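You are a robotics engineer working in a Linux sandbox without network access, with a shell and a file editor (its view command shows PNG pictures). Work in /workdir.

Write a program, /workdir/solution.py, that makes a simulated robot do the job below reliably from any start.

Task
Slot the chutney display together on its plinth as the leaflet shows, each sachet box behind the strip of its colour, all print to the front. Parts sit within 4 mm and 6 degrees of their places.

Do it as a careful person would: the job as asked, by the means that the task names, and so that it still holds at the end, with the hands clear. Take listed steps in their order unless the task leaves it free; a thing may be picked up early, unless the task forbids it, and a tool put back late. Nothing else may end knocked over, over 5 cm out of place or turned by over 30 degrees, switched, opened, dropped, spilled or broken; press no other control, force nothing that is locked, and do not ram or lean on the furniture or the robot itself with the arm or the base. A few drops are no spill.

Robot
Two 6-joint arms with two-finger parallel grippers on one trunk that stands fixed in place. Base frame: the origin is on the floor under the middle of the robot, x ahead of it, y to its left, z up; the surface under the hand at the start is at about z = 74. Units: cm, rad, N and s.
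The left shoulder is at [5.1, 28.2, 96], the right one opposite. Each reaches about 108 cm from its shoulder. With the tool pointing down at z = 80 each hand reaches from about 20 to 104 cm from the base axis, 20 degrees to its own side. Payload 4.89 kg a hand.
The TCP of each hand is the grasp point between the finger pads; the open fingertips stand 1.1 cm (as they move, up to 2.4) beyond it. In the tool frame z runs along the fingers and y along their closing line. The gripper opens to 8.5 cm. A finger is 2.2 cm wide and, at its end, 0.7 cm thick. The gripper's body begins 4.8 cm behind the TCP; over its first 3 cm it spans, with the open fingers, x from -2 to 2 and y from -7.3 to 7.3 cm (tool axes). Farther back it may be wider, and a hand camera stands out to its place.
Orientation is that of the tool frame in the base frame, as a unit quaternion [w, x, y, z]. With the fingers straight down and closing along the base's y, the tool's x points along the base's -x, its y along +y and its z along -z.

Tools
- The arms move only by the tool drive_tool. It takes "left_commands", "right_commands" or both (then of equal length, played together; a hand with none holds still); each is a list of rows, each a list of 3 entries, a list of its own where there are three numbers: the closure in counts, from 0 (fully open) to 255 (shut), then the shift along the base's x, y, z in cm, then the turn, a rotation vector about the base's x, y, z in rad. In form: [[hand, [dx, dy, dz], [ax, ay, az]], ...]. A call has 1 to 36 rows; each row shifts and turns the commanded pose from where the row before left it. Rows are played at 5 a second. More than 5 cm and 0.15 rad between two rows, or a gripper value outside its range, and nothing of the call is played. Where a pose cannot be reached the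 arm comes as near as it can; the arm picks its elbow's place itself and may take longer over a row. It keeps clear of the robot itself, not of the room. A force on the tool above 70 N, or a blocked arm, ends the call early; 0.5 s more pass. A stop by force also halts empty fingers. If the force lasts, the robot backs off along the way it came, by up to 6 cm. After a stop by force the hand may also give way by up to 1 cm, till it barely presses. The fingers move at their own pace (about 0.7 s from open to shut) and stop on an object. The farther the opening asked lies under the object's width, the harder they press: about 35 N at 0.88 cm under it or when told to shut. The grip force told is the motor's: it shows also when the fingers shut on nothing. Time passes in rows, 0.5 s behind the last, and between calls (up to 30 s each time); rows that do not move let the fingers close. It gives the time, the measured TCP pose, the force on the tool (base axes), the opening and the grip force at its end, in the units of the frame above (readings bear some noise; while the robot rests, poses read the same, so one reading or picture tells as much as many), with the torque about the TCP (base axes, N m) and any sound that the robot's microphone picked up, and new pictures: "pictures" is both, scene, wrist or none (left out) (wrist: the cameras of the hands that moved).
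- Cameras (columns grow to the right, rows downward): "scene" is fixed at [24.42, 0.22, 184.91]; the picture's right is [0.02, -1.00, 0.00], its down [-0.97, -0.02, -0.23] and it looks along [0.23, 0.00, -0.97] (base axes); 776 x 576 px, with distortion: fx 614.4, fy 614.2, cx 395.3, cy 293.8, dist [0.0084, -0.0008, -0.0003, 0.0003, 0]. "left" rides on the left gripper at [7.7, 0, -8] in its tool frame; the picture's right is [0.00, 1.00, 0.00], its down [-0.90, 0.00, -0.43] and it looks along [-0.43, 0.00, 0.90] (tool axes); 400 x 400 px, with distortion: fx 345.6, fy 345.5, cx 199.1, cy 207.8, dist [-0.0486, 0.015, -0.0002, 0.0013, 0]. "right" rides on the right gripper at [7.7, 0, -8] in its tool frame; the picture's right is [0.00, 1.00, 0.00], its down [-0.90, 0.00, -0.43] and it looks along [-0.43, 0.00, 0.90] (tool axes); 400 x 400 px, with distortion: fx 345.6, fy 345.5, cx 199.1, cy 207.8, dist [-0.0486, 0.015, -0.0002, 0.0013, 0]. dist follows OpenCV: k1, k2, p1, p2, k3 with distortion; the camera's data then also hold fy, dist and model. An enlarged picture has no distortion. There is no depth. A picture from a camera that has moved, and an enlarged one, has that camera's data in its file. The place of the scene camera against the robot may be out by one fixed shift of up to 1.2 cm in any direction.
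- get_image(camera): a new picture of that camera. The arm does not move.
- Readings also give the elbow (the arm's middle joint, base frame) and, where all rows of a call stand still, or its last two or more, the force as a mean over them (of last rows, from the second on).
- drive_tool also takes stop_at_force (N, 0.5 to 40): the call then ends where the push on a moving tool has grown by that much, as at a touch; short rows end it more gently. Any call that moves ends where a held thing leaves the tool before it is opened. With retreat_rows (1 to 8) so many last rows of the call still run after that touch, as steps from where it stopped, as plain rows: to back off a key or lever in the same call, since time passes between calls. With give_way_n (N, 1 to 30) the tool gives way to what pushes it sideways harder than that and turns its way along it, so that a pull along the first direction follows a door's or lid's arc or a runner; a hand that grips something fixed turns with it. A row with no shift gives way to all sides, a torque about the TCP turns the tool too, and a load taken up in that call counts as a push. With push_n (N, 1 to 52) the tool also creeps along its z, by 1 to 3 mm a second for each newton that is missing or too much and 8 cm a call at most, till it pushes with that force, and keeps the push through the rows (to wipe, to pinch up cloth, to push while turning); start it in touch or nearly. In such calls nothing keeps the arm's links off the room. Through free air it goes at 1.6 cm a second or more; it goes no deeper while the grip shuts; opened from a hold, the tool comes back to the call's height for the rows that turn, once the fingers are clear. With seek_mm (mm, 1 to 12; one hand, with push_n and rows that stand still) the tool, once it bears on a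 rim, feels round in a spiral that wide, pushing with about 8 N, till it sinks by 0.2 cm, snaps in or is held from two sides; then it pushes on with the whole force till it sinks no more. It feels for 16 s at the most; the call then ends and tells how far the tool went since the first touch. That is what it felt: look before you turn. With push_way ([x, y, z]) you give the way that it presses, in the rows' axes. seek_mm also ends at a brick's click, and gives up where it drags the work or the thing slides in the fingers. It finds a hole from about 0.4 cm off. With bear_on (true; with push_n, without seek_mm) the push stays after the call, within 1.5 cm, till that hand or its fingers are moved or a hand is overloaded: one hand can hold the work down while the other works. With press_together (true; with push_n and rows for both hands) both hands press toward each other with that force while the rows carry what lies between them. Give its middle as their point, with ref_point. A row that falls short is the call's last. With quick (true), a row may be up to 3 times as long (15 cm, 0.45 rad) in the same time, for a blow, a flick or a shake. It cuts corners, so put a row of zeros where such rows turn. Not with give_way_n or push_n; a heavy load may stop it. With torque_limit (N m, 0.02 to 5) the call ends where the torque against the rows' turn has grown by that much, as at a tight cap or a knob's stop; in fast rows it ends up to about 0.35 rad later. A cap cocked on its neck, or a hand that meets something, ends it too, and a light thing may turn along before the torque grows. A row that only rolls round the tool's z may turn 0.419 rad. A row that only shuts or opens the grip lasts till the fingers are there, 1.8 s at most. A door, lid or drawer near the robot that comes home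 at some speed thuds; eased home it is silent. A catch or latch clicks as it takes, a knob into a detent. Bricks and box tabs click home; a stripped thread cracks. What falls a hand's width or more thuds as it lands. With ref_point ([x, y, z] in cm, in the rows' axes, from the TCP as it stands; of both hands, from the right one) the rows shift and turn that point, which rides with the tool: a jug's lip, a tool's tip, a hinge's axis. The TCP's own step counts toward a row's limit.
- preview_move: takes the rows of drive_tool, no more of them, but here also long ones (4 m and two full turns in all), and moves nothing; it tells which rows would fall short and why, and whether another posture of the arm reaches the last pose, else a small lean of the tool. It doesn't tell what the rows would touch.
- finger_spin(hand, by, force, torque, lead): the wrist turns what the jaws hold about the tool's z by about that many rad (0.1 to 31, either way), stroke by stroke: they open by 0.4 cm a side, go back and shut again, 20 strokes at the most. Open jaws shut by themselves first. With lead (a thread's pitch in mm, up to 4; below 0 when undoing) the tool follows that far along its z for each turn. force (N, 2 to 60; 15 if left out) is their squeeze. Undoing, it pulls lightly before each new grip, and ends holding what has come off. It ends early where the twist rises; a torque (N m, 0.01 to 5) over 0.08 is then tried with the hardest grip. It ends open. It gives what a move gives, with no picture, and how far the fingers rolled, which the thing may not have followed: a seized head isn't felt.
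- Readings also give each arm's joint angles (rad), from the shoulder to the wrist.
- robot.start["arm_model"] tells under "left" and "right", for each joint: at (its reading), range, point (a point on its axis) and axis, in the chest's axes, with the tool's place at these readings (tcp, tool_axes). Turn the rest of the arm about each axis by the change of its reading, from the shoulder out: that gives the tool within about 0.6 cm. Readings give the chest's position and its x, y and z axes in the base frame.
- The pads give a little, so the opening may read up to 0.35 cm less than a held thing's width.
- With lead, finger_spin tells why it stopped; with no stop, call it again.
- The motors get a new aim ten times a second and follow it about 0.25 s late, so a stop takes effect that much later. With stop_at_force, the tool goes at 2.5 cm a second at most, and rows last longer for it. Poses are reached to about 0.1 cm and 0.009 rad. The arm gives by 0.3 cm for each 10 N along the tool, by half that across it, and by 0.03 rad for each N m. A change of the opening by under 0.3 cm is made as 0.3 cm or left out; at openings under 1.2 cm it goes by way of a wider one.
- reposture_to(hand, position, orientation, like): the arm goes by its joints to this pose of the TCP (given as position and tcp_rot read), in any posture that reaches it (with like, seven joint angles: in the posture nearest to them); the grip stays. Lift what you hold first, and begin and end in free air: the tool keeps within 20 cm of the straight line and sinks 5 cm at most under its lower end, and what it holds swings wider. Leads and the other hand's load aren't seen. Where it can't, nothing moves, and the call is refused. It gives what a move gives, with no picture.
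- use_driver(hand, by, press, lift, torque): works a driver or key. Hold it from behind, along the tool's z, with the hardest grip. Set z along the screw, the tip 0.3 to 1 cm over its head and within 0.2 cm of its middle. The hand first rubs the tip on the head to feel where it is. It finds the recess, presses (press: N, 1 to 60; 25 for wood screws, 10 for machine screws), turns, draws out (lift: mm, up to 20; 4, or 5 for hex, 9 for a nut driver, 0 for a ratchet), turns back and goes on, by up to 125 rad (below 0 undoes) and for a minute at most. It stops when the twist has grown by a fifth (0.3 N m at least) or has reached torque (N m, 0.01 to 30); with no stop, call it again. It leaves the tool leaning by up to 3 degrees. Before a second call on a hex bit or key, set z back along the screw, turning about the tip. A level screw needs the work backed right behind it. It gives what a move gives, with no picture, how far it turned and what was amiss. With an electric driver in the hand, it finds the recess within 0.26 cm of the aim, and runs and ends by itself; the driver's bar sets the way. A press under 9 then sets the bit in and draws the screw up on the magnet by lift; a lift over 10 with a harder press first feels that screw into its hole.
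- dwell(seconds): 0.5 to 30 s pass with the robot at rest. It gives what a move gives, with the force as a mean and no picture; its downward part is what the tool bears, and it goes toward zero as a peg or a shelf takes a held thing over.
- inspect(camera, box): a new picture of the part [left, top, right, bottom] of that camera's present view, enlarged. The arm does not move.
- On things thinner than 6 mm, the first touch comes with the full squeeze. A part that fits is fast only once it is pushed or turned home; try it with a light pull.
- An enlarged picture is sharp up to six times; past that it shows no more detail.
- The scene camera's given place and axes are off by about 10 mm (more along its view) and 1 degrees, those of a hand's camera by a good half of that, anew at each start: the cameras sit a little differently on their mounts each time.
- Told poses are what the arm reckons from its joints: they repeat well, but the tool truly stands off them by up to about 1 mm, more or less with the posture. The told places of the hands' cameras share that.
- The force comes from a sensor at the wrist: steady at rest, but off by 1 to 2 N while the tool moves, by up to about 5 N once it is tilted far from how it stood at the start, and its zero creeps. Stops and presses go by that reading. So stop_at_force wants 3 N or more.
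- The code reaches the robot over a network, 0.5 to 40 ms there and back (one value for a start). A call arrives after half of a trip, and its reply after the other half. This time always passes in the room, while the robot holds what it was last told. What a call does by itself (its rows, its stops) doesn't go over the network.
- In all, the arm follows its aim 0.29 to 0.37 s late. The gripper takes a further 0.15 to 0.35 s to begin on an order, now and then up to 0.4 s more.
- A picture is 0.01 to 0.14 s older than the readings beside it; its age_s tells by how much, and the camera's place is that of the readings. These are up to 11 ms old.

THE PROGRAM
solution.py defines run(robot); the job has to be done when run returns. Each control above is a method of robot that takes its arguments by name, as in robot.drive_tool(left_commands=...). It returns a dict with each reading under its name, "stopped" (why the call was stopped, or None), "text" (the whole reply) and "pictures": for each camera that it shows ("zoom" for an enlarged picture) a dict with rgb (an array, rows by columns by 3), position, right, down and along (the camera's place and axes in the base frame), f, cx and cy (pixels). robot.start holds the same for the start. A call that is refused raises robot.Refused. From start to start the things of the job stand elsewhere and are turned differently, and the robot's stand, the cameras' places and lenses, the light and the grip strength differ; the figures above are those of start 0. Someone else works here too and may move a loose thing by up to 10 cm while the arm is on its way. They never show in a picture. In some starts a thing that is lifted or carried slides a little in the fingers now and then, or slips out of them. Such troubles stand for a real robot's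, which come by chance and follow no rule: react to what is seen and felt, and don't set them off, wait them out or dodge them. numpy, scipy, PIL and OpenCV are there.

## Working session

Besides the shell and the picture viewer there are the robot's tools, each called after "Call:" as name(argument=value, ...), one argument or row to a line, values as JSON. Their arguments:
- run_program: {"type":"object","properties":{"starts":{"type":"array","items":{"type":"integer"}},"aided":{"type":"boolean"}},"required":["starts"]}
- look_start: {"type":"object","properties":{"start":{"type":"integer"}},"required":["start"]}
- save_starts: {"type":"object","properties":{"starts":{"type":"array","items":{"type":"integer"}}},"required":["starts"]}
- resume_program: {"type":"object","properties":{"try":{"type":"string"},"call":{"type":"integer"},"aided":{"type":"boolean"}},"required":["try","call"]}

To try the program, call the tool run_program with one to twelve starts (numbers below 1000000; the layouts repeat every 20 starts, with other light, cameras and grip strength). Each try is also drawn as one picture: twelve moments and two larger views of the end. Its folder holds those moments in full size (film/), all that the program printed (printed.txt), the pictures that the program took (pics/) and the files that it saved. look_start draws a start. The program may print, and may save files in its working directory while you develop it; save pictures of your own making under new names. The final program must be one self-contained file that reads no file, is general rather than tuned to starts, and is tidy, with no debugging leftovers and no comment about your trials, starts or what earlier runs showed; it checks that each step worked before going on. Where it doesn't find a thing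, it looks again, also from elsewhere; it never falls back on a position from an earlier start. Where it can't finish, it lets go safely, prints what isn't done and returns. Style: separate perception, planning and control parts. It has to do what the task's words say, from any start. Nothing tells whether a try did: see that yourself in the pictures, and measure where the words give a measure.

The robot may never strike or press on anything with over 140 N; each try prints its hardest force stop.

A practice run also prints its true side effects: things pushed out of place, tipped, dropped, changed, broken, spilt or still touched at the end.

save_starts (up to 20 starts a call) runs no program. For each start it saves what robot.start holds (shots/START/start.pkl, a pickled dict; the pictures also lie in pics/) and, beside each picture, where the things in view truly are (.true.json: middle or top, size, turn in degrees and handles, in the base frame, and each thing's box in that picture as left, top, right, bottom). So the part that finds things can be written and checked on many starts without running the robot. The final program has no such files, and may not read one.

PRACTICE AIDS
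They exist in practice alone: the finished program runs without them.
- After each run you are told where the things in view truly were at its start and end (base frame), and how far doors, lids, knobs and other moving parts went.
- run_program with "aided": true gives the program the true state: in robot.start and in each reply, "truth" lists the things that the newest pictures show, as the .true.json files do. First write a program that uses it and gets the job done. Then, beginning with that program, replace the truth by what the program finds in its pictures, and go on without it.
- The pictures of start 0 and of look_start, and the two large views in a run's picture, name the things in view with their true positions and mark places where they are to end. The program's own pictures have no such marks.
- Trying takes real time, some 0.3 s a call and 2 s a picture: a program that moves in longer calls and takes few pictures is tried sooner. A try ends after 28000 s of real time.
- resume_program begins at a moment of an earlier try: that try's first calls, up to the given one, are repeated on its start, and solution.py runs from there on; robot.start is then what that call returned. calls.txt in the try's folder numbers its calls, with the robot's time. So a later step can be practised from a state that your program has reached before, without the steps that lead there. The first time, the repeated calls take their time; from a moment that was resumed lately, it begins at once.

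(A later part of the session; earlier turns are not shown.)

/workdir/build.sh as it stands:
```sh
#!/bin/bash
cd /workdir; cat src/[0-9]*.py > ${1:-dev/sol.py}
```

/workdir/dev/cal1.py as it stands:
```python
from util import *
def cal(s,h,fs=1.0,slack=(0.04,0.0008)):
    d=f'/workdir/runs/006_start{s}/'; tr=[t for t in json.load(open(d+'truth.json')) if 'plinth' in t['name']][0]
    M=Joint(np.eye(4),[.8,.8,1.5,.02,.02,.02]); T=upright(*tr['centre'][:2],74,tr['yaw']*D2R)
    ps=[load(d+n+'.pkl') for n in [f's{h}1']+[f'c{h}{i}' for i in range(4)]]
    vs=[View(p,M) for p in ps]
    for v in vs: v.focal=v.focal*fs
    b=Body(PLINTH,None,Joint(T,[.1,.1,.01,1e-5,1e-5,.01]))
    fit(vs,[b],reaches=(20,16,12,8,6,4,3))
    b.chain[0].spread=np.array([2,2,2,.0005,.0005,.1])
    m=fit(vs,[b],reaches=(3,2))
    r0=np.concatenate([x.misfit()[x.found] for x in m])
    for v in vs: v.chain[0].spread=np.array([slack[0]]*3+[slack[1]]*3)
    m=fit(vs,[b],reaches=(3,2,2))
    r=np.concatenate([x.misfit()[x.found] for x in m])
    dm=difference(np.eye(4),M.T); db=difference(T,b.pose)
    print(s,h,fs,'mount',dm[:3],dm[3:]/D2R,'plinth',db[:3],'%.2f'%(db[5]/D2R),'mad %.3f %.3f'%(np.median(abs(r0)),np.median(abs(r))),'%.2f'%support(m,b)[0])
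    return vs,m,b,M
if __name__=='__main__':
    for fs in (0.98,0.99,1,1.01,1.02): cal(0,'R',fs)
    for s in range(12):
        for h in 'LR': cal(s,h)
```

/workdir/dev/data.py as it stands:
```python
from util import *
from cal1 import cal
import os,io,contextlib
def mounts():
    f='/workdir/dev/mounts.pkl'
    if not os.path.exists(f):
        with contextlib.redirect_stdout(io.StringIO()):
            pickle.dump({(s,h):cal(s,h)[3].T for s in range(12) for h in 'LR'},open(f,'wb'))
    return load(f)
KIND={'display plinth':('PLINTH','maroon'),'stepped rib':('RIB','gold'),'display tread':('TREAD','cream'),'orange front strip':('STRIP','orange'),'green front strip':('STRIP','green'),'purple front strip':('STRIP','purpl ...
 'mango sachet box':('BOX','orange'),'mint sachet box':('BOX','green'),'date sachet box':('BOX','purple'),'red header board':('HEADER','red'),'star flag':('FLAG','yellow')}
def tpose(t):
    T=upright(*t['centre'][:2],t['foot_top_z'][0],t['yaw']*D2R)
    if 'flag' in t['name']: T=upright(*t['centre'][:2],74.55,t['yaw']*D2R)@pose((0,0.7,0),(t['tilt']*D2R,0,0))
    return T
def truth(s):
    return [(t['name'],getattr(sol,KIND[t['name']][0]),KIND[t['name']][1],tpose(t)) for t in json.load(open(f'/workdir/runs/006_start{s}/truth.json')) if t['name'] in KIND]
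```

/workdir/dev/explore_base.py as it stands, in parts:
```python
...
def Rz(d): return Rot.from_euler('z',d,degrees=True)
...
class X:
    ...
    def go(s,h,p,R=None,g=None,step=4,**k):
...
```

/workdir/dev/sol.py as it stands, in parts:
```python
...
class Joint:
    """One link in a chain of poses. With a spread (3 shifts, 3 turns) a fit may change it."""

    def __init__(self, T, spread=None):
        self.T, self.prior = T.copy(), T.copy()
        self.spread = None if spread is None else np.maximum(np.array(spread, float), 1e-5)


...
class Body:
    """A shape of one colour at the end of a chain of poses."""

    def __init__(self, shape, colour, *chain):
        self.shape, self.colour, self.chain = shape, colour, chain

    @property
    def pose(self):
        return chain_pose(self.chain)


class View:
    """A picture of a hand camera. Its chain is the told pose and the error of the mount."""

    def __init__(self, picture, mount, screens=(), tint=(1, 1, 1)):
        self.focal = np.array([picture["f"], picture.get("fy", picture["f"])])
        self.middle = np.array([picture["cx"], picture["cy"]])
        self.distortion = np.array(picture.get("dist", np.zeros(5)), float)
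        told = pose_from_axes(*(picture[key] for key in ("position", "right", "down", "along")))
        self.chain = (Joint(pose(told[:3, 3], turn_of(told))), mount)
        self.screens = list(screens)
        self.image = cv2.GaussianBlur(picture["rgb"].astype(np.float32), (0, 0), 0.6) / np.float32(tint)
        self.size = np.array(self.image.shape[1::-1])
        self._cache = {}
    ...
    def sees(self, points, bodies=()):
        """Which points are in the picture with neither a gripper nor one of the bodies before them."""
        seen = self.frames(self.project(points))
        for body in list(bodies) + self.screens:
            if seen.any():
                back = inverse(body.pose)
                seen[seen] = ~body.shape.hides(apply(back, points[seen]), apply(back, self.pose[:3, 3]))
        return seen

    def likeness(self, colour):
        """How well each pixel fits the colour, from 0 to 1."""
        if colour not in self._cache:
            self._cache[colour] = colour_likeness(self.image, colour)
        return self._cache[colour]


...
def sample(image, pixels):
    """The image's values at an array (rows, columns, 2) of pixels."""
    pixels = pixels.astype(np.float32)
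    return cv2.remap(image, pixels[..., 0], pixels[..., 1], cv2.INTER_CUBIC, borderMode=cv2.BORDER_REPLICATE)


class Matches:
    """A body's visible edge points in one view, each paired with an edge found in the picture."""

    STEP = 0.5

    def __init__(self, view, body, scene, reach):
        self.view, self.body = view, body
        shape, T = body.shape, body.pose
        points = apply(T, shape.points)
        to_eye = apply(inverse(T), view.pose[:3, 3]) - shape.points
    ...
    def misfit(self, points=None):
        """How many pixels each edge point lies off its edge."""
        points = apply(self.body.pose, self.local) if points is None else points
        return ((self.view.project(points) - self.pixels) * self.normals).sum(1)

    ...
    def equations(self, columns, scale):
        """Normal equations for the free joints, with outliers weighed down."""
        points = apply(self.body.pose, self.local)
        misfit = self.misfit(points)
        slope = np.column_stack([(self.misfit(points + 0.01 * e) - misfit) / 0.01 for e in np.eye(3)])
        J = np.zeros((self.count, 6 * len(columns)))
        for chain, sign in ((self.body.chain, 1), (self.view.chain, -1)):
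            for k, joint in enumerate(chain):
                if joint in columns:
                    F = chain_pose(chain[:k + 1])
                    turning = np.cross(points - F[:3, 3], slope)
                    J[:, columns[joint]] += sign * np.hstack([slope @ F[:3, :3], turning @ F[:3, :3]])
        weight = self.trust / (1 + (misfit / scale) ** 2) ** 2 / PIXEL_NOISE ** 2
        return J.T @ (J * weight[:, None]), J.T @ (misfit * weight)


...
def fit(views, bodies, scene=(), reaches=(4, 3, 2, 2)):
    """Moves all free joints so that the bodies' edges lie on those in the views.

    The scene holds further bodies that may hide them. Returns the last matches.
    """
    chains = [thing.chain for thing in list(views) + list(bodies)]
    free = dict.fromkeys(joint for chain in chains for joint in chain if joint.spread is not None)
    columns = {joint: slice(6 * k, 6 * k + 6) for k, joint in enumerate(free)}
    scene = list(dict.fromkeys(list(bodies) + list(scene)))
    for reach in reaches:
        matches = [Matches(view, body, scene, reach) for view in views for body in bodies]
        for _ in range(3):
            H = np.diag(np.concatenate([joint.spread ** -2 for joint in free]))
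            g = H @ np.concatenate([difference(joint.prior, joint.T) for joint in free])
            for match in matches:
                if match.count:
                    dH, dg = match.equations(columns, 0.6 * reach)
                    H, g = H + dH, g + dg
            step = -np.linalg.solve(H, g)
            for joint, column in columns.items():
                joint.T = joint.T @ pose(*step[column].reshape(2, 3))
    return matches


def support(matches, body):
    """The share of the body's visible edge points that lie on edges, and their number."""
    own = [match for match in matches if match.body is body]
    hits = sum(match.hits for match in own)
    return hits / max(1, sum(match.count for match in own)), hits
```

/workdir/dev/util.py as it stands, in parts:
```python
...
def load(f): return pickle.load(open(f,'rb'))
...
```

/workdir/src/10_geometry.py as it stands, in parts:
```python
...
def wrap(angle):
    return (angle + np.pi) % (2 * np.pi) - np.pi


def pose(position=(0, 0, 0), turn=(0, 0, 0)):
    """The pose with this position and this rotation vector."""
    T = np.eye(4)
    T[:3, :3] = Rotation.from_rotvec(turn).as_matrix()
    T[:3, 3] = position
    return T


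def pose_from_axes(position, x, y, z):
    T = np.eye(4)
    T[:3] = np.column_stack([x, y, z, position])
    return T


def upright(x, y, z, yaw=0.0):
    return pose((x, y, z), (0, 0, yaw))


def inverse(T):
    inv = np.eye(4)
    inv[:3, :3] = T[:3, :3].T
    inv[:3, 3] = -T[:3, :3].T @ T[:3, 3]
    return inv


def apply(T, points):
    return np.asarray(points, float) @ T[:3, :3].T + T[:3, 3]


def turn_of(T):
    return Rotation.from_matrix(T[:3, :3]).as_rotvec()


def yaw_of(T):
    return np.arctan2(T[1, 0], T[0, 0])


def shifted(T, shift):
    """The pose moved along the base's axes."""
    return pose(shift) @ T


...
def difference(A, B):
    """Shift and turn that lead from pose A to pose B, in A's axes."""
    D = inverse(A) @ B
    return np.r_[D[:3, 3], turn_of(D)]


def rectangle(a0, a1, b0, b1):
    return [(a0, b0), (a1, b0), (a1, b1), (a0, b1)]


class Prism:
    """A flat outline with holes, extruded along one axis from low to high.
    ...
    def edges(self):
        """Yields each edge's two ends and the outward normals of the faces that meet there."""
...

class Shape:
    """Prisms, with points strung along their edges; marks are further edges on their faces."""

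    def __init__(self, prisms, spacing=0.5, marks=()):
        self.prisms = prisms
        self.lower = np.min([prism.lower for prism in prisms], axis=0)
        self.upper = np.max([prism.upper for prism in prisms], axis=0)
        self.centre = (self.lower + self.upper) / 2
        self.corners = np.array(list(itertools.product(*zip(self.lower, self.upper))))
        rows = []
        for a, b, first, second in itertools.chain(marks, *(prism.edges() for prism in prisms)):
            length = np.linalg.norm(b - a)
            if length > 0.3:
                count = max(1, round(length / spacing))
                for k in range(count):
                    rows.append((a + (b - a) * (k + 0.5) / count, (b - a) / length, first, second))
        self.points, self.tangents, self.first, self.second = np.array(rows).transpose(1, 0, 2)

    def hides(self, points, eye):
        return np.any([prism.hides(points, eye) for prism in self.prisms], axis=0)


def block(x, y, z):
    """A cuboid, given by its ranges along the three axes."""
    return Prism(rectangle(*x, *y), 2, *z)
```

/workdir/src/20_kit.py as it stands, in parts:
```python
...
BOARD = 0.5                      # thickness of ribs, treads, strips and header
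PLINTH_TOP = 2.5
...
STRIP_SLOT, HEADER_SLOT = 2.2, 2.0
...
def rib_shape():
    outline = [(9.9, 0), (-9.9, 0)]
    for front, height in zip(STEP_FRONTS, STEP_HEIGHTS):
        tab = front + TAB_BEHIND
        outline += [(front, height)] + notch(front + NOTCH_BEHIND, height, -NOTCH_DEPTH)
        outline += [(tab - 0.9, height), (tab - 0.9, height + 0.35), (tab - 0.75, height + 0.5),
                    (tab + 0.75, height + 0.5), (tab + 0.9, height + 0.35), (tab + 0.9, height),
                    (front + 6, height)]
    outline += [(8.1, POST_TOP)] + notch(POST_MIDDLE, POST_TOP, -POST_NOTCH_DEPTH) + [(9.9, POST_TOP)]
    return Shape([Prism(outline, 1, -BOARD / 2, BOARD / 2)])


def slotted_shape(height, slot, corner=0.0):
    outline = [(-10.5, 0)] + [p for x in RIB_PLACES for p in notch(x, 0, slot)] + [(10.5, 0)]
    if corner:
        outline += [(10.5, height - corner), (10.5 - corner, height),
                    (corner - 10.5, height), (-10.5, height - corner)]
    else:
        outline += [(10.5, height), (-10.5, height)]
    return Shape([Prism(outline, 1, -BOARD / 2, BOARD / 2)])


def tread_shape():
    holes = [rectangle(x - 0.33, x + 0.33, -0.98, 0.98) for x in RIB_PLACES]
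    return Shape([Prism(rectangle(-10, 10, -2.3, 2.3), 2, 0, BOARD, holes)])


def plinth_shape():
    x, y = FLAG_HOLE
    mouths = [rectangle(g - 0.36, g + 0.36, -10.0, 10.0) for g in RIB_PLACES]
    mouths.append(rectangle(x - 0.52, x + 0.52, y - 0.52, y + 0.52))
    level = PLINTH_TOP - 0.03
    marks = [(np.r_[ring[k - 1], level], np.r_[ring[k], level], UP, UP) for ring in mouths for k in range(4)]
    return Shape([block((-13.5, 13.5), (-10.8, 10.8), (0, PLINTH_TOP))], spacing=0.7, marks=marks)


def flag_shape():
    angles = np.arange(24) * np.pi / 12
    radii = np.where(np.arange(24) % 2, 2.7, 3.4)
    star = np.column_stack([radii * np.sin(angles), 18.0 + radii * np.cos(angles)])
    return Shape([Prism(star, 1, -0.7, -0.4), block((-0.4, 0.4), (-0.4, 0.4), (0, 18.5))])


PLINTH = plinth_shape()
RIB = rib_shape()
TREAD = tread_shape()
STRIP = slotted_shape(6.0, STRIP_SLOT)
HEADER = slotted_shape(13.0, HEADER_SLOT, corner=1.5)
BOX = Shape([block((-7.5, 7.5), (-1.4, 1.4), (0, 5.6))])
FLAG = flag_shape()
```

View /tmp/m.png

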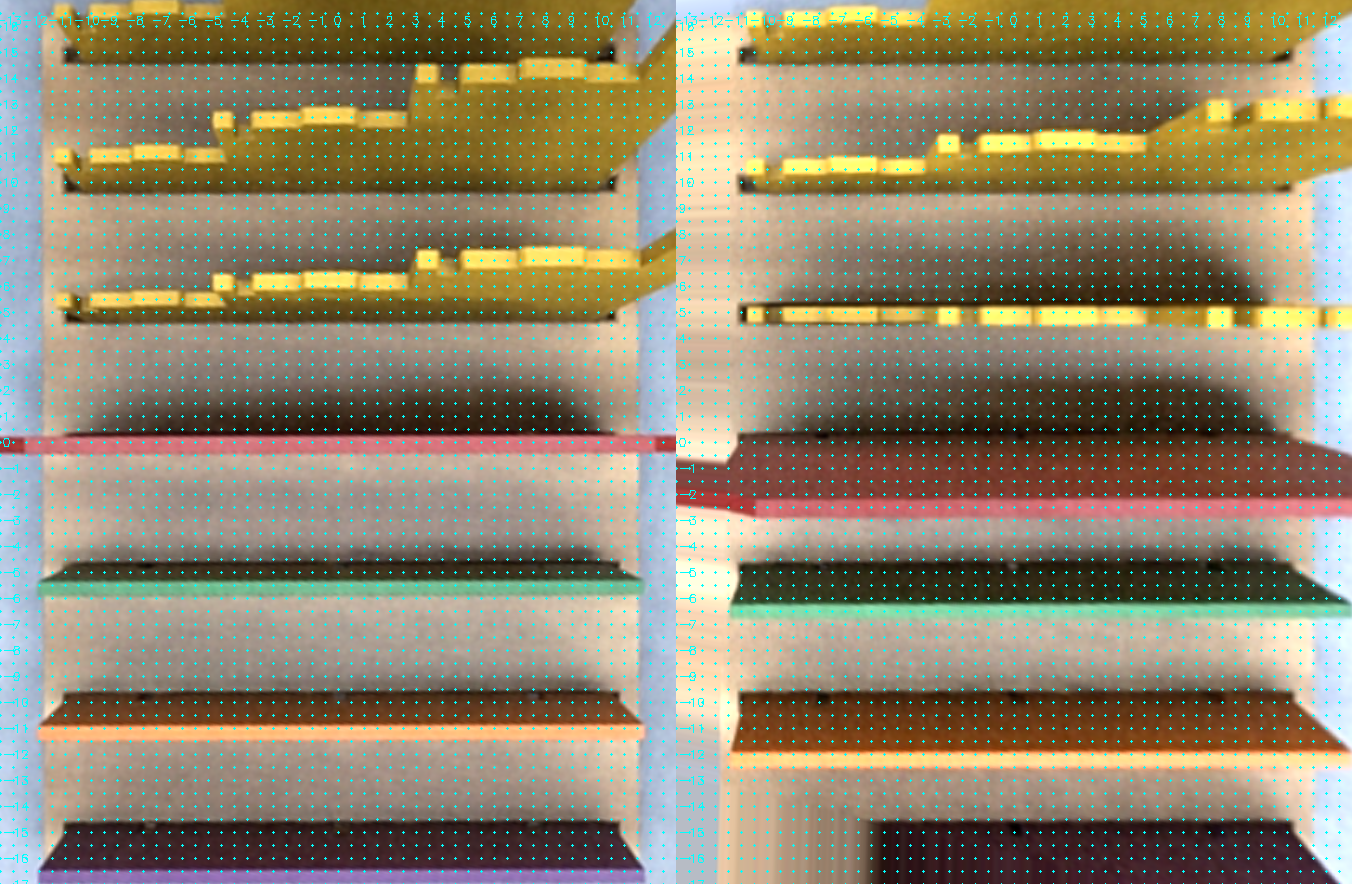

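```bash
cd /workdir && python3 - <<'E'
import re
g=open('src/10_geometry.py').read()
a=g.index('class Shape:'); b=g.index('def block(')
g=g[:a].rstrip('\n')+'''

    def distance(self, points):
        """How far each point lies outside the solid; 0 for points within it."""
        flat, ring = points[:, self.plane], self.rings[0]
        sides = np.roll(ring, -1, axis=0) - ring
        offsets = flat[:, None] - ring
        share = np.clip((offsets * sides).sum(2) / (sides ** 2).sum(1), 0, 1)
        across = np.linalg.norm(offsets - share[..., None] * sides, axis=2).min(1)
        cells = np.clip(np.round((flat - self.origin) / self.CELL).astype(int), 0, np.array(self.mask.shape[::-1]) - 1)
        across[self.mask[cells[:, 1], cells[:, 0]]] = 0
        level = points[:, self.axis]
        return np.hypot(across, np.maximum(0, np.maximum(self.low - level, level - self.high)))


class Shape:
    """Prisms, with points strung along their edges.

    marks are further edges on their faces. Edges lower than painted_from need not show the
    part's colour. The anchor is a point near the top that does. print_area is the printed
    rectangle (x and z ranges) of the face towards -y.
    """

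    def __init__(self, prisms, spacing=0.5, marks=(), painted_from=-1.0, anchor=None, print_area=None):
        self.prisms, self.print_area = prisms, print_area
        self.lower = np.min([prism.lower for prism in prisms], axis=0)
        self.upper = np.max([prism.upper for prism in prisms], axis=0)
        self.centre = (self.lower + self.upper) / 2
        self.radius = np.linalg.norm(self.upper - self.centre)
        self.corners = np.array(list(itertools.product(*zip(self.lower, self.upper))))
        self.anchor = np.array(anchor or (*self.centre[:2], self.upper[2]), float)
        rows = []
        for a, b, first, second in itertools.chain(marks, *(prism.edges() for prism in prisms)):
            length = np.linalg.norm(b - a)
            if length > 0.3:
                count = max(1, round(length / spacing))
                for k in range(count):
                    rows.append((a + (b - a) * (k + 0.5) / count, (b - a) / length, first, second))
        self.points, self.tangents, self.first, self.second = np.array(rows).transpose(1, 0, 2)
        self.painted = self.points[:, 2] > painted_from

    def hides(self, points, eye):
        return np.any([prism.hides(points, eye) for prism in self.prisms], axis=0)

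    def distance(self, points):
        return np.min([prism.distance(points) for prism in self.prisms], axis=0)


'''+g[b:]
g+='''

def gap(first, at, second, other_at):
    """The least distance between two shapes at these poses."""
    T = inverse(other_at) @ at
    apart = np.linalg.norm(apply(T, first.centre) - second.centre) - first.radius - second.radius
    if apart > 3:
        return apart
    return min(second.distance(apply(T, first.points)).min(), first.distance(apply(inverse(T), second.points)).min())
'''
open('src/10_geometry.py','w').write(g)

k=open('src/20_kit.py').read()
k=k.replace("return Shape([Prism(outline, 1, -BOARD / 2, BOARD / 2)])\n\n\ndef slotted_shape(height, slot, corner=0.0):","return Shape([Prism(outline, 1, -BOARD / 2, BOARD / 2)], anchor=(4.2, 0, 14.6))\n\n\ndef slotted_shape(height, slot, print_from, corner=0.0):")
k=k.replace("""        outline += [(10.5, height), (-10.5, height)]
    return Shape([Prism(outline, 1, -BOARD / 2, BOARD / 2)])""","""        outline += [(10.5, height), (-10.5, height)]
    return Shape([Prism(outline, 1, -BOARD / 2, BOARD / 2)], print_area=(-8.5, 8.5, print_from, height - 0.7))""")
k=k.replace("return Shape([Prism(rectangle(-10, 10, -2.3, 2.3), 2, 0, BOARD, holes)])","return Shape([Prism(rectangle(-10, 10, -2.3, 2.3), 2, 0, BOARD, holes)], anchor=(1.5, 0, BOARD))")
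k=k.replace("spacing=0.7, marks=marks)","0.7, marks, anchor=(2, 0, PLINTH_TOP))")
k=k.replace("return Shape([Prism(star, 1, -0.7, -0.4), block((-0.4, 0.4), (-0.4, 0.4), (0, 18.5))])","""return Shape([Prism(star, 1, -0.7, -0.4), block((-0.4, 0.4), (-0.4, 0.4), (0, 18.4))],
                 painted_from=14.5, anchor=(0, -0.55, 20.2), print_area=(-1.8, 1.8, 17.0, 19.0))""")
k=k.replace("slotted_shape(6.0, STRIP_SLOT)","slotted_shape(6.0, STRIP_SLOT, print_from=3.0)").replace("slotted_shape(13.0, HEADER_SLOT, corner=1.5)","slotted_shape(13.0, HEADER_SLOT, print_from=7.0, corner=1.5)")
k=k.replace("BOX = Shape([block((-7.5, 7.5), (-1.4, 1.4), (0, 5.6))])","BOX = Shape([block((-7.5, 7.5), (-1.4, 1.4), (0, 5.6))], painted_from=5.5, print_area=(-6.5, 6.5, 2.5, 5.0))")
open('src/20_kit.py','w').write(k)
E
cat > src/30_perception.py <<'E'


# ======================================================================================
# Perception
# ======================================================================================

# Ranges of hue (degrees) and saturation, once the table top is balanced to grey.
COLOURS = {
    "maroon": (-6, 18, 0.26, 0.56),
    "red": (-4, 14, 0.50, 1.1),
    "orange": (17, 30, 0.57, 1.1),
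    "gold": (35, 52, 0.58, 1.1),
    "yellow": (43, 60, 0.66, 1.1),
    "green": (72, 155, 0.20, 1.1),
    "purple": (275, 345, 0.15, 1.1),
    "cream": (22, 62, 0.085, 0.27),
}
MIN_CONTRAST = 0.06
PIXEL_NOISE = 0.8


def table_tint(rgb):
    """The commonest nearly grey colour in a picture of the table."""
    pixels = rgb[::4, ::4].reshape(-1, 3) + 1.0
    pixels = pixels[(pixels.min(1) > 40) & (pixels.max(1) < 250)]
    chroma = np.log(pixels / pixels[:, [1]])
    middle = np.array([-0.05, 0.0, 0.1])
    for radius in (0.25, 0.15, 0.1, 0.07):
        distance = np.linalg.norm(chroma - middle, axis=1)
        middle = np.median(chroma[distance <= max(radius, np.percentile(distance, 5))], axis=0)
    return np.exp(middle)


def colour_likeness(hsv, colour):
    hue_from, hue_to, sat_from, sat_to = COLOURS[colour]
    hue, saturation, value = cv2.split(hsv)
    hue_off = np.abs((hue - (hue_from + hue_to) / 2 + 180) % 360 - 180) - (hue_to - hue_from) / 2
    sat_off = np.maximum((sat_from - saturation) / (0.3 * sat_from), (saturation - sat_to) / 0.1)
    return np.clip(0.5 - hue_off / 8, 0, 1) * np.clip(0.5 - sat_off, 0, 1) * np.clip(value / 8 - 1, 0, 1)


def sample(image, pixels):
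    """The image's values at an array (rows, columns, 2) of pixels."""
    pixels = pixels.astype(np.float32)
    return cv2.remap(image, pixels[..., 0], pixels[..., 1], cv2.INTER_CUBIC, borderMode=cv2.BORDER_REPLICATE)


def disc(radius):
    return cv2.getStructuringElement(cv2.MORPH_ELLIPSE, (2 * radius + 1,) * 2)


class Joint:
    """One link in a chain of poses. With a spread (3 shifts, 3 turns) a fit may change it."""

    def __init__(self, T, spread=None):
        self.T = T.copy()
        self.loosen(spread)

    def loosen(self, spread):
        """Takes the present value as what is expected, give or take the spread."""
        self.prior = self.T.copy()
        self.spread = None if spread is None else np.maximum(np.array(spread, float), 1e-5)


def chain_pose(chain):
    T = np.eye(4)
    for joint in chain:
        T = T @ joint.T
    return T


class Body:
    """A shape of one colour at the end of a chain of poses."""

    def __init__(self, shape, colour, *chain):
        self.shape, self.colour, self.chain = shape, colour, chain

    @property
    def pose(self):
        return chain_pose(self.chain)

    @property
    def centre(self):
        return apply(self.pose, self.shape.centre)

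    @property
    def corners(self):
        return apply(self.pose, self.shape.corners)


class View:
    """A picture of a hand camera. Its chain is the told pose and the error of the mount.

    The screens are the robot's own parts that may stand in the picture.
    """

    def __init__(self, picture, mount, screens=(), tint=(1, 1, 1)):
        self.focal = np.array([picture["f"], picture.get("fy", picture["f"])])
        self.middle = np.array([picture["cx"], picture["cy"]])
        self.lens = np.array([[self.focal[0], 0, self.middle[0]], [0, self.focal[1], self.middle[1]], [0, 0, 1]])
        told = pose_from_axes(*(picture[key] for key in ("position", "right", "down", "along")))
        self.chain = (Joint(pose(told[:3, 3], turn_of(told))), mount)
        self.screens = list(screens)
        image = cv2.GaussianBlur(picture["rgb"].astype(np.float32), (0, 0), 0.6) / np.float32(tint)
        self.size = np.array(image.shape[1::-1])
        if "dist" in picture:
            maps = cv2.initUndistortRectifyMap(self.lens, np.array(picture["dist"], float), None, self.lens,
                                               image.shape[1::-1], cv2.CV_32FC1)
            image = np.maximum(sample(image, np.dstack(maps)), 0)
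        self.image = image
        self.hsv = cv2.cvtColor(cv2.GaussianBlur(image, (0, 0), 0.7), cv2.COLOR_RGB2HSV)
        self._likeness = {}

    @property
    def pose(self):
        return chain_pose(self.chain)

    @property
    def eye(self):
        return self.pose[:3, 3]

    def project(self, points):
        """Pixels of points in the base frame."""
        local = apply(inverse(self.pose), points)
        return self.middle + self.focal * local[..., :2] / np.maximum(local[..., 2:], 0.1)

    def cast(self, pixels, height):
        """The points at this height that the pixels show."""
        rays = np.column_stack([(pixels - self.middle) / self.focal, np.ones(len(pixels))]) @ self.pose[:3, :3].T
        return self.eye + rays * (height - self.eye[2]) / np.minimum(rays[:, 2:], -0.05)

    def frames(self, pixels, margin=3):
        return np.all((pixels > margin) & (pixels < self.size - 1 - margin), axis=-1)

    def sees(self, points, bodies=()):
        """Which points are in the picture with neither a gripper nor one of the bodies before them."""
        seen = self.frames(self.project(points))
        for body in list(bodies) + self.screens:
            if seen.any():
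                back = inverse(body.pose)
                seen[seen] = ~body.shape.hides(apply(back, points[seen]), apply(back, self.eye))
        return seen

    def likeness(self, colour):
        """How well each pixel fits the colour, from 0 to 1."""
        if colour not in self._likeness:
            self._likeness[colour] = colour_likeness(self.hsv, colour)
        return self._likeness[colour]


def facing_edges(shape, eye, focal):
    """Which edge points face an eye given in the shape's frame, and which of them are on the outline."""
    to_eye = eye - shape.points
    distance = np.linalg.norm(to_eye, axis=1)
    to_eye /= distance[:, None]
    facing = np.column_stack([(normal * to_eye).sum(1) for normal in (shape.first, shape.second)])
    outline = facing.min(1) <= 0
    keep = (facing.max(1) > 0) & (np.abs((shape.tangents * to_eye).sum(1)) < 0.96)
    # A crease beside a face seen edge-on cannot be told from the outline next to it.
    return keep & (outline | (facing.min(1) > 1.5 * distance / focal / BOARD)), outline


class Matches:
    """A body's visible edge points in one view, each paired with an edge found in the picture."""

    STEP = 0.5

    def __init__(self, view, body, scene, reach):
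        self.view, self.body = view, body
        shape, T = body.shape, body.pose
        points = apply(T, shape.points)
        keep, outline = facing_edges(shape, apply(inverse(T), view.eye), view.focal[0])
        keep[keep] = view.sees(points[keep], [body] + [other for other in scene if other is not body])
        self.count = int(keep.sum())
        self.local = shape.points[keep]
        self.found = np.zeros(self.count, bool)
        self.pixels = view.project(points[keep])
        along, outward = (view.project(apply(T, self.local + 0.05 * way[keep])) - self.pixels
                          for way in (shape.tangents, shape.first + shape.second))
        along /= np.maximum(np.linalg.norm(along, axis=1, keepdims=True), 1e-9)
        self.normals = along[:, ::-1] * (1, -1)
        self.normals[(self.normals * outward).sum(1) < 0] *= -1
        if self.count:
            self._find_edges(along, outline[keep, None], shape.painted[keep, None], reach)

    def _find_edges(self, along, outline, painted, reach):
        offsets = np.arange(-reach - 1.5, reach + 1.6, self.STEP)
        line = self.pixels[:, None] + offsets[:, None] * self.normals[:, None]
        profile = np.mean([sample(self.view.image, line + k * along[:, None]) for k in (-1.2, 0, 1.2)], axis=0)
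        change = profile[:, 4:] - profile[:, :-4]
        slope = np.linalg.norm(change, axis=2) / (profile.mean(axis=(1, 2))[:, None] + 30)
        before, peak, after = slope[:, :-2], slope[:, 1:-1], slope[:, 2:]
        offsets, line = offsets[3:-3], line[:, 3:-3]
        inside, outside = (np.clip(sample(self.view.likeness(self.body.colour), line + k * self.normals[:, None]), 0, 1)
                           for k in (-2.2, 2.2))
        possible = ~painted | (np.where(outline, inside, np.maximum(inside, outside)) > 0.15)
        typical = np.where(outline, inside * (1 - outside), np.minimum(inside, outside))
        merit = peak / (peak + 0.2) * (0.5 + typical) * np.exp(-(offsets / reach) ** 2)
        merit *= possible & (peak >= before) & (peak > after) & (peak > MIN_CONTRAST)
        best = merit.argmax(1)
        at = np.arange(self.count), best
        self.found = merit[at] > 0
        bend = np.minimum(before[at] - 2 * peak[at] + after[at], -1e-9)
        offset = offsets[best] + self.STEP * np.clip((before[at] - after[at]) / (2 * bend), -0.5, 0.5)
        self.pixels = self.pixels + offset[:, None] * self.normals
        self.trust = np.where(self.found, peak[at] / (peak[at] + 0.1), 0)

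    def misfit(self, points=None):
        """How many pixels each edge point lies off its edge."""
        points = apply(self.body.pose, self.local) if points is None else points
        return ((self.view.project(points) - self.pixels) * self.normals).sum(1)

    @property
    def hits(self):
        return int((self.found & (np.abs(self.misfit()) < 1.2)).sum())

    def equations(self, columns, scale):
        """Normal equations for the free joints, with outliers weighed down."""
        points = apply(self.body.pose, self.local)
        misfit = self.misfit(points)
        slope = np.column_stack([(self.misfit(points + 0.01 * e) - misfit) / 0.01 for e in np.eye(3)])
        J = np.zeros((self.count, 6 * len(columns)))
        for chain, sign in ((self.body.chain, 1), (self.view.chain, -1)):
            for k, joint in enumerate(chain):
                if joint in columns:
                    F = chain_pose(chain[:k + 1])
                    turning = np.cross(points - F[:3, 3], slope)
                    J[:, columns[joint]] += sign * np.hstack([slope @ F[:3, :3], turning @ F[:3, :3]])
        weight = self.trust / (1 + (misfit / scale) ** 2) ** 2 / PIXEL_NOISE ** 2
        return J.T @ (J * weight[:, None]), J.T @ (misfit * weight)


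def fit(views, bodies, scene=(), reaches=(4, 3, 2, 2)):
    """Moves all free joints so that the bodies' edges lie on those in the views.

    Each round looks for edges within its reach, in pixels. The scene holds further bodies that
    may hide them. Returns the last round's matches.
    """
    chains = [thing.chain for thing in list(views) + list(bodies)]
    free = dict.fromkeys(joint for chain in chains for joint in chain if joint.spread is not None)
    columns = {joint: slice(6 * k, 6 * k + 6) for k, joint in enumerate(free)}
    scene = list(dict.fromkeys(list(bodies) + list(scene)))
    for reach in reaches:
        matches = [Matches(view, body, scene, reach) for view in views for body in bodies]
        for _ in range(3 if free else 0):
            H = np.diag(np.concatenate([joint.spread ** -2 for joint in free]))
            g = H @ np.concatenate([difference(joint.prior, joint.T) for joint in free])
            for match in matches:
                if match.count:
                    dH, dg = match.equations(columns, 0.6 * reach)
                    H, g = H + dH, g + dg
            step = -np.linalg.solve(H, g)
            for joint, column in columns.items():
                joint.T = joint.T @ pose(*step[column].reshape(2, 3))
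    return matches


def support(matches, body, view=None):
    """The share of the body's visible edge points that lie on edges, and their number."""
    own = [match for match in matches if match.body is body and view in (None, match.view)]
    hits = sum(match.hits for match in own)
    return hits / max(1, sum(match.count for match in own)), hits


def edge_maps(view, colour, slack):
    """For 8 directions, how near each pixel is to an edge of that direction beside the colour."""
    image = np.log(cv2.GaussianBlur(view.image, (0, 0), 0.8) + 25)
    gx, gy = (cv2.Sobel(image, cv2.CV_32F, *order) / 8 for order in ((1, 0), (0, 1)))
    xx, yy, xy = (gx * gx).sum(2), (gy * gy).sum(2), (gx * gy).sum(2)
    direction = np.arctan2(2 * xy, xx - yy) / 2
    strength = np.clip(np.sqrt(xx + yy) / 0.05 - 0.3, 0, 1) * cv2.dilate(view.likeness(colour), disc(3))
    maps = []
    for k in range(8):
        response = cv2.GaussianBlur(strength * np.cos(direction - k * np.pi / 8) ** 12, (0, 0), 1.0)
        graded = (cv2.dilate(response, disc(slack)) + cv2.dilate(response, disc(slack // 2))) / 2
        maps.append(np.pad(graded, 1))
    return np.array(maps, np.float32)


def candidates(view, shape, colour, rest, slack=5, count=8):
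    """Likely poses of a shape that lies like the pose `rest`, anywhere and turned any way."""
    anchor = apply(rest, shape.anchor)
    mask = cv2.morphologyEx((view.likeness(colour) > 0.4).astype(np.uint8), cv2.MORPH_OPEN, disc(1))
    spots = view.cast(np.argwhere(cv2.dilate(mask, disc(2))[::2, ::2])[:, ::-1] * 2.0, anchor[2])
    pitch = 0.12 * slack
    spots = np.unique(np.round(spots[:, :2] / pitch), axis=0) * pitch
    spots = spots[np.linalg.norm(spots - view.eye[:2], axis=1) < 55]
    maps = edge_maps(view, colour, slack)
    camera = view.lens @ inverse(view.pose)[:3]
    tiles = np.floor(spots / 10)
    found = []
    for tile in np.unique(tiles, axis=0):
        group = spots[(tiles == tile).all(1)]
        middle = group.mean(0)
        moves = ((group - middle) @ camera[:, :2].T).astype(np.float32)
        for yaw in np.arange(-np.pi, np.pi, 0.014 * slack):
            T = upright(*middle, 0, yaw) @ shifted(rest, (-anchor[0], -anchor[1], 0))
            keep = facing_edges(shape, apply(inverse(T), view.eye), view.focal[0])[0] & shape.painted
            keep = np.flatnonzero(keep)
            keep = keep[np.linspace(0, len(keep) - 1, 60).astype(int)]
            points = apply(T, shape.points[keep])
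            along = view.project(points + 0.05 * shape.tangents[keep] @ T[:3, :3].T) - view.project(points)
            bins = np.round(np.arctan2(-along[:, 0], along[:, 1]) * 8 / np.pi).astype(int) % 8
            rays = moves[:, None] + (points @ camera[:, :3].T + camera[:, 3]).astype(np.float32)
            pixels = np.clip(rays[..., :2] / np.maximum(rays[..., 2:], 1) + 1.5, 0, view.size + 1).astype(int)
            scores = maps[bins, pixels[..., 1], pixels[..., 0]].mean(1)
            for best in np.argsort(-scores)[:3]:
                found.append((scores[best], shifted(T, (*(group[best] - middle), 0))))
    poses = []
    for score, T in sorted(found, key=lambda entry: -entry[0]):
        if score < 0.2 or len(poses) == count:
            break
        if not any(same_spot(shape, T, other, 1.2) for other in poses):
            poses.append(T)
    return poses


def same_spot(shape, first, second, margin):
    """Whether the shape fills the same room at both poses, whichever way round."""
    a, b = apply(first, shape.corners), apply(second, shape.corners)
    if shape is RIB:
        return np.linalg.norm(a - b, axis=1).max() < margin
    return np.linalg.norm(a[:, None] - b, axis=2).min(1).max() < margin


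def coverage(view, body, scene):
    """The share of the body's visible painted surface near its edges that has its colour."""
    shape = body.shape
    rim, inward = shape.points[shape.painted], (shape.first + shape.second)[shape.painted]
    points = apply(body.pose, rim - 0.25 * inward)
    points = points[view.sees(points, [other for other in scene if other is not body])]
    if not len(points):
        return 0.0
    return float(np.mean(sample(cv2.dilate(view.likeness(body.colour), disc(1)), view.project(points)[None]) > 0.3))


def print_share(view, body, scene):
    """The share of print on the long face that the view sees, and whether that is the face towards -y.

    None where the view shows too little of either face.
    """
    x0, x1, z0, z1 = body.shape.print_area
    eye = apply(inverse(body.pose), view.eye) - (0, 0, (z0 + z1) / 2)
    front = eye[1] < 0
    face = body.shape.prisms[0]
    x, z = np.meshgrid(np.linspace(x0, x1, 90), np.linspace(z0, z1, 14))
    y = face.lower[1] if front else face.upper[1]
    points = apply(body.pose, np.column_stack([x.ravel(), np.full(x.size, y), z.ravel()]))
    seen = view.sees(points, scene)
    if abs(eye[1]) < 0.22 * np.linalg.norm(eye) or seen.mean() < 0.4:
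        return None
    colours = np.log(np.maximum(sample(view.image, view.project(points[seen])[None])[0], 0) + 10)
    chroma = colours - colours.mean(1, keepdims=True)
    plain = np.median(chroma, axis=0)
    odd = np.linalg.norm(chroma - plain, axis=1) > 0.05 + 0.3 * np.linalg.norm(plain)
    return float(odd.mean()), front
E
./build.sh && cat > dev/ts.py <<'E'
from data import *
import sys
Ms=mounts()
REST={PLINTH:74,RIB:74.6,STRIP:74.6,HEADER:74.6,TREAD:75.4,BOX:74,FLAG:74.55}
for s in map(int,sys.argv[1:]):
  tr=truth(s)
  for h,n,kinds in (('R','sR1',[(PLINTH,'maroon'),(BOX,'green')]),('L','sL2',[(RIB,'gold'),(HEADER,'red'),(STRIP,'green')]),('L','sL0',[(STRIP,'orange'),(STRIP,'purple')]),('R','sR0',[(TREAD,'cream')]),('R','sR2',[(BOX,'orange'),(BOX,'purple'),(FLAG,'yellow')])):
    t0=table_tint(load(f'runs/006_start{s}/s{h}1.pkl')['rgb'])
    v=View(load(f'runs/006_start{s}/{n}.pkl'),Joint(Ms[s,h]),tint=t0)
    for sh,c in kinds:
        t=time.time(); C=candidates(v,sh,c,upright(0,0,REST[sh])); t1=time.time()-t; o=[]
        for T in C:
            b=Body(sh,c,Joint(T,[1,1,.1,.02,.002,.08])); m=fit([v],[b],reaches=(7,5,3,2)); sp,hits=support(m,b); cv=coverage(v,b,[])
            e=min(np.linalg.norm(apply(Tt,sh.centre)-b.centre)+ (5*(abs(wrap(yaw_of(Tt)-yaw_of(b.pose)))>.1 and sh is RIB)) for nm,s2,c2,Tt in tr if s2 is sh and c2==c)
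            o.append('%s%.2f/%d/%.2f'%('*' if e<.35 else '~' if e<1 else '',sp,hits,cv))
        print(s,n,c,'%.1f %.1f'%(t1,time.time()-t-t1),' '.join(o))
E
python3 dev/ts.py 0 8
```

```text
0 sR1 maroon 1.0 0.1 ~0.97/318/0.99 ~0.98/320/0.99 ~0.97/318/0.99 *0.90/295/1.00 0.39/130/0.64 0.51/149/0.83 0.39/130/0.65 ~0.94/309/1.00
0 sR1 green 0.4 0.1 *0.99/71/1.00 ~0.82/59/0.89 0.75/54/0.81 *0.99/71/1.00 0.62/45/0.69 *0.99/71/1.00 0.58/42/0.67 *0.99/71/1.00
0 sL2 gold 0.4 0.1 0.37/67/0.77 *0.94/225/1.00 0.36/65/0.95 0.35/64/1.00 0.40/71/0.72 *0.94/225/1.00 *0.78/192/1.00 *0.76/190/0.96
0 sL2 red 0.3 0.1 *0.94/118/1.00 *0.94/118/1.00 0.60/69/0.80 *0.96/120/1.00 0.43/50/0.50 0.63/68/0.79 0.42/49/0.50 0.45/53/0.44
0 sL2 green 0.2 0.1 *0.95/97/1.00 *0.95/97/1.00 *0.93/95/1.00 0.70/71/0.80 0.70/71/0.78 ~0.77/75/0.89 *0.93/95/1.00 *0.95/97/1.00
0 sL0 orange 0.2 0.1 *0.90/115/1.00 *0.90/115/1.00 0.66/84/0.78 *0.90/115/1.00 *0.90/115/1.00 0.66/84/0.78 ~0.45/57/0.75 *0.90/115/1.00
0 sL0 purple 0.2 0.1 *0.90/104/1.00 *0.90/104/1.00 *0.90/104/1.00 *0.55/66/0.91 *0.65/72/0.87 0.58/64/0.70 0.60/67/0.77 0.56/60/0.66
0 sR0 cream 1.5 0.1 *0.84/145/1.00 *0.99/130/1.00 *0.99/132/1.00 *0.99/130/1.00 *0.85/146/1.00 *0.99/130/1.00 *0.85/147/1.00 *0.99/132/1.00
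0 sR2 orange 0.5 0.1 *0.98/92/1.00 *0.98/92/1.00 *0.98/92/1.00 ~0.72/68/0.88 *0.65/61/0.92 ~0.63/59/0.88 0.44/41/0.75 ~0.73/69/0.89
0 sR2 purple 0.3 0.1 ~0.94/88/1.00 0.57/54/0.81 ~0.93/87/1.00 0.52/49/0.78 ~0.85/80/1.00 ~0.90/85/1.00 ~0.89/79/1.00 0.61/57/0.83
0 sR2 yellow 0.2 0.1 ~0.66/86/0.88 *0.90/111/0.88 *0.90/109/0.88 0.45/56/0.55 0.34/42/0.55 ~0.43/52/0.62 0.40/55/0.51 0.30/36/0.46
8 sR1 maroon 1.3 0.1 *0.92/306/0.95 *0.91/303/0.95 ~0.94/311/1.00 ~0.93/308/1.00 0.34/114/0.65 0.34/117/0.65 ~0.93/308/1.00 0.29/97/0.67
8 sR1 green 0.3 0.1 *0.75/62/1.00 ~0.99/82/1.00 *0.65/54/1.00 ~0.99/82/1.00 ~0.99/82/1.00 ~0.27/22/0.64 *0.45/37/0.82 0.39/32/0.53
8 sL2 gold 0.5 0.1 *0.86/215/0.94 *0.61/151/0.98 *0.72/178/0.99 0.30/52/0.73 0.44/74/0.94 *0.78/194/0.95 0.41/101/0.97 0.52/87/0.92
8 sL2 red 0.4 0.1 *0.91/180/1.00 *0.92/182/1.00 *0.93/184/1.00 *0.92/182/1.00 *0.90/179/1.00 *0.93/184/1.00 0.29/56/0.55 *0.93/185/1.00
8 sL2 green 0.3 0.1 *0.92/115/1.00 *0.92/115/1.00 *0.92/115/1.00 *0.92/115/1.00 *0.92/115/1.00 *0.93/116/1.00 0.67/84/0.79 *0.94/117/1.00
8 sL0 orange 0.3 0.1 *0.93/158/1.00 *0.92/156/1.00 *0.94/159/1.00 *0.92/157/1.00 *0.92/157/1.00 *0.94/160/1.00 0.72/123/0.89 ~0.42/72/0.57
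8 sL0 purple 0.2 0.1 *0.92/139/1.00 *0.91/138/1.00 *0.92/139/1.00 0.66/101/0.78 *0.92/139/1.00 *0.91/138/1.00 0.71/107/0.86 *0.91/139/1.00
8 sR0 cream 1.3 0.1 *0.77/134/1.00 *0.86/149/1.00 *0.77/134/1.00 *0.99/132/1.00 *0.77/134/1.00 *0.86/149/1.00 *0.86/149/1.00 *0.99/132/1.00
8 sR2 orange 0.4 0.1 *1.00/124/1.00 *1.00/124/1.00 *0.61/76/0.92 ~0.31/38/0.64 0.22/27/0.22 0.50/59/0.57 0.25/31/0.03 0.38/40/0.68
8 sR2 purple 0.3 0.1 *0.98/121/1.00 *0.98/121/1.00 0.36/45/0.65 *0.97/120/1.00 *0.98/121/1.00 0.30/37/0.58 0.65/80/0.74 0.65/80/0.74
8 sR2 yellow 0.2 0.1 *0.67/85/0.68 *0.65/82/0.68 0.31/39/0.51 ~0.54/79/0.67 ~0.55/80/0.67 *0.67/84/0.69 0.45/66/0.52 *0.47/59/0.53
```

```bash
cd /workdir && cat dev/explore_base.py > solution.py && cat >> solution.py <<'E'
def run(robot):
    x=X(robot)
    def prev(h,p,R):
        p0,R0=x.pose(h); d=np.array(p)-p0; w=(R*R0.inv()).as_rotvec()
        return robot.preview_move(**{h+'_commands':[[0,list(d),list(w)]]})
    r=prev('right',[30,-20,105],D); print({k:v for k,v in r.items() if k!='pictures'})
    r=prev('right',[12,-7,105],D); print({k:v for k,v in r.items() if k!='pictures'})
    r=prev('right',[45,25,108],D); print(r['text'])
    x.go('left',[45,35,112],D)
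    for z in (81,103,112):
      for yaw in (0,90,-90):
        s=''
        for y in (-30,-20,-7,5,13):
            ok=[xx for xx in (14,17,20,23,26,29,32) if 'short' not in prev('right',[xx,y,z],Rz(yaw)*D)['text']]
            s+=' y%d:%s'%(y,ok[:1])
        print(z,yaw,s)
    r=robot.get_image(camera='right'); print(list(r.keys()))
    for k in range(8):
        r=robot.drive_tool(right_commands=[[0,[0.03,0,0],[0,0,0.003]],[0,[0,0,0],[0,0,0]]]); print(r['right_position'],r['right_tcp_rot'],r['time'])
    print(r['text'])
E
```

```text
(no output)
```

Call:
run_program(
  starts=[6],
)

```text
start 6: the program ran to its end; ended at 19 s after 328 calls; force stops 0; side effects: none; picture: runs/007_start6/film.png
truly, at the start (base frame, cm): display plinth middle [41.6, -11.3, 75.2], turned -91.0 degrees; stepped rib middle [49.9, 19.2, 84.0], turned -102.0 degrees; stepped rib middle [54.7, 18.2, 84.0], turned -102.0 degrees; stepped rib middle [59.6, 17.1, 84.0], turned -102.0 degrees; display tread middle [27.9, -41.4, 75.6], turned -84.0 degrees; orange front strip middle [35.2, 22.4, 77.6], turned -102.0 degrees; mango sachet box middle [52.7, -35.1, 76.8], turned -89.0 degrees; display tread middle [36.2, -40.5, 75.6], turned -84.0 degrees; green front strip middle [40.1, 21.4, 77.6], turned -102.0 degrees; mint sachet box middle [25.0, -7.2, 76.8], turned -94.0 degrees; display tread middle [44.4, -39.6, 75.6], turned -84.0 degrees; purple front strip middle [30.3, 23.5, 77.6], turned -102.0 degrees; date sachet box middle [57.5, -37.0, 76.8], turned -90.0 degrees; red header board middle [45.0, 20.3, 81.1], turned -102.0 degrees; star flag middle [51.0, -51.4, 85.2], turned -88.0 degrees; flag foot middle [51.6, -51.4, 75.5], turned -88.0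 degrees
truly, at the end (base frame, cm): display plinth middle [41.6, -11.3, 75.2], turned -91.0 degrees; stepped rib middle [49.9, 19.2, 84.0], turned -102.0 degrees; stepped rib middle [54.7, 18.2, 84.0], turned -102.0 degrees; stepped rib middle [59.6, 17.1, 84.0], turned -102.0 degrees; display tread middle [27.9, -41.4, 75.6], turned -84.0 degrees; orange front strip middle [35.2, 22.4, 77.6], turned -102.0 degrees; mango sachet box middle [52.7, -35.1, 76.8], turned -89.0 degrees; display tread middle [36.2, -40.5, 75.6], turned -84.0 degrees; green front strip middle [40.1, 21.4, 77.6], turned -102.0 degrees; mint sachet box middle [25.0, -7.2, 76.8], turned -94.0 degrees; display tread middle [44.4, -39.6, 75.6], turned -84.0 degrees; purple front strip middle [30.3, 23.5, 77.6], turned -102.0 degrees; date sachet box middle [57.5, -37.0, 76.8], turned -90.0 degrees; red header board middle [45.0, 20.3, 81.1], turned -102.0 degrees; star flag middle [51.0, -51.4, 85.2], turned -88.0 degrees; flag foot middle [51.6, -51.4, 75.5], turned -88.0 degrees
{'stopped': None, 'text': 'every row is in reach', 'every row is in reach': ''}
{'stopped': None, 'text': 'every row is in reach', 'every row is in reach': ''}
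right hand would fall short: row 1 (row 1: the arm would meet the other arm; short by 23.4 cm and 0.0 rad; no clear posture reaches the last pose from here)
left t 2.9 at [ 44.97  35.04 111.99] err [-0.03  0.04 -0.01] [0. 0. 0.] F [-0.3, -0.1, -0.6] T [0.05, -0.02, 0.0] w 8.52 0.0
81 0  y-30:[29] y-20:[20] y-7:[20] y5:[20] y13:[20]
81 90  y-30:[29] y-20:[23] y-7:[23] y5:[23] y13:[23]
81 -90  y-30:[29] y-20:[23] y-7:[23] y5:[23] y13:[23]
103 0  y-30:[17] y-20:[14] y-7:[14] y5:[14] y13:[14]
103 90  y-30:[20] y-20:[14] y-7:[14] y5:[14] y13:[14]
103 -90  y-30:[20] y-20:[14] y-7:[14] y5:[14] y13:[14]
112 0  y-30:[14] y-20:[14] y-7:[14] y5:[14] y13:[14]
112 90  y-30:[14] y-20:[14] y-7:[14] y5:[14] y13:[14]
112 -90  y-30:[14] y-20:[14] y-7:[14] y5:[14] y13:[14]
['stopped', 'text', 'taken', 'pictures']
[46.31, -42.65, 101.28] [-0.001, -0.001, 1.0, 0.0] 11.9
[46.31, -42.65, 101.28] [-0.001, -0.004, 1.0, 0.0] 12.9
[46.39, -42.67, 101.31] [-0.001, -0.005, 1.0, 0.0] 13.9
[46.39, -42.67, 101.31] [-0.001, -0.005, 1.0, 0.0] 14.9
[46.39, -42.67, 101.31] [-0.001, -0.009, 1.0, 0.0] 16.0
[46.39, -42.67, 101.31] [-0.001, -0.009, 1.0, 0.0] 17.0
[46.5, -42.7, 101.28] [-0.001, -0.01, 1.0, 0.0] 18.0
[46.5, -42.7, 101.28] [-0.001, -0.014, 1.0, 0.0] 19.1
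time: 19.1
left_position: [44.99, 35.02, 111.99]
left_tcp_rot: [0.0, 0.0, 1.0, 0.0]
left_contact_force: [0.0, -0.2, -0.2]
left_wrist_torque: [0.04, 0.01, 0.0]
left_width: 8.52
left_grip_force: 0.0
left_joint angles: [-0.168, -0.284, 0.0, 1.871, 1.587, 1.571, -0.168]
left_elbow: [-5.71, 39.31, 136.79]
right_position: [46.5, -42.7, 101.28]
right_tcp_rot: [-0.001, -0.014, 1.0, 0.0]
right_contact_force: [-0.9, 0.6, 0.4]
right_wrist_torque: [-0.11, -0.12, 0.0]
right_width: 8.52
right_grip_force: 0.1
right_joint angles: [-0.354, -0.215, 0.0, 2.098, 1.881, 1.571, -0.382]
right_elbow: [-2.27, -38.19, 137.49]
right joints allow a turn about the tool's z of: [3.316, -2.618]
chest position: [0.01, -0.02, 96.0]
chest axes: [[1.0, 0.0, 0.0], [0.0, 1.0, 0.0], [0.0, 0.0, 1.0]]
```

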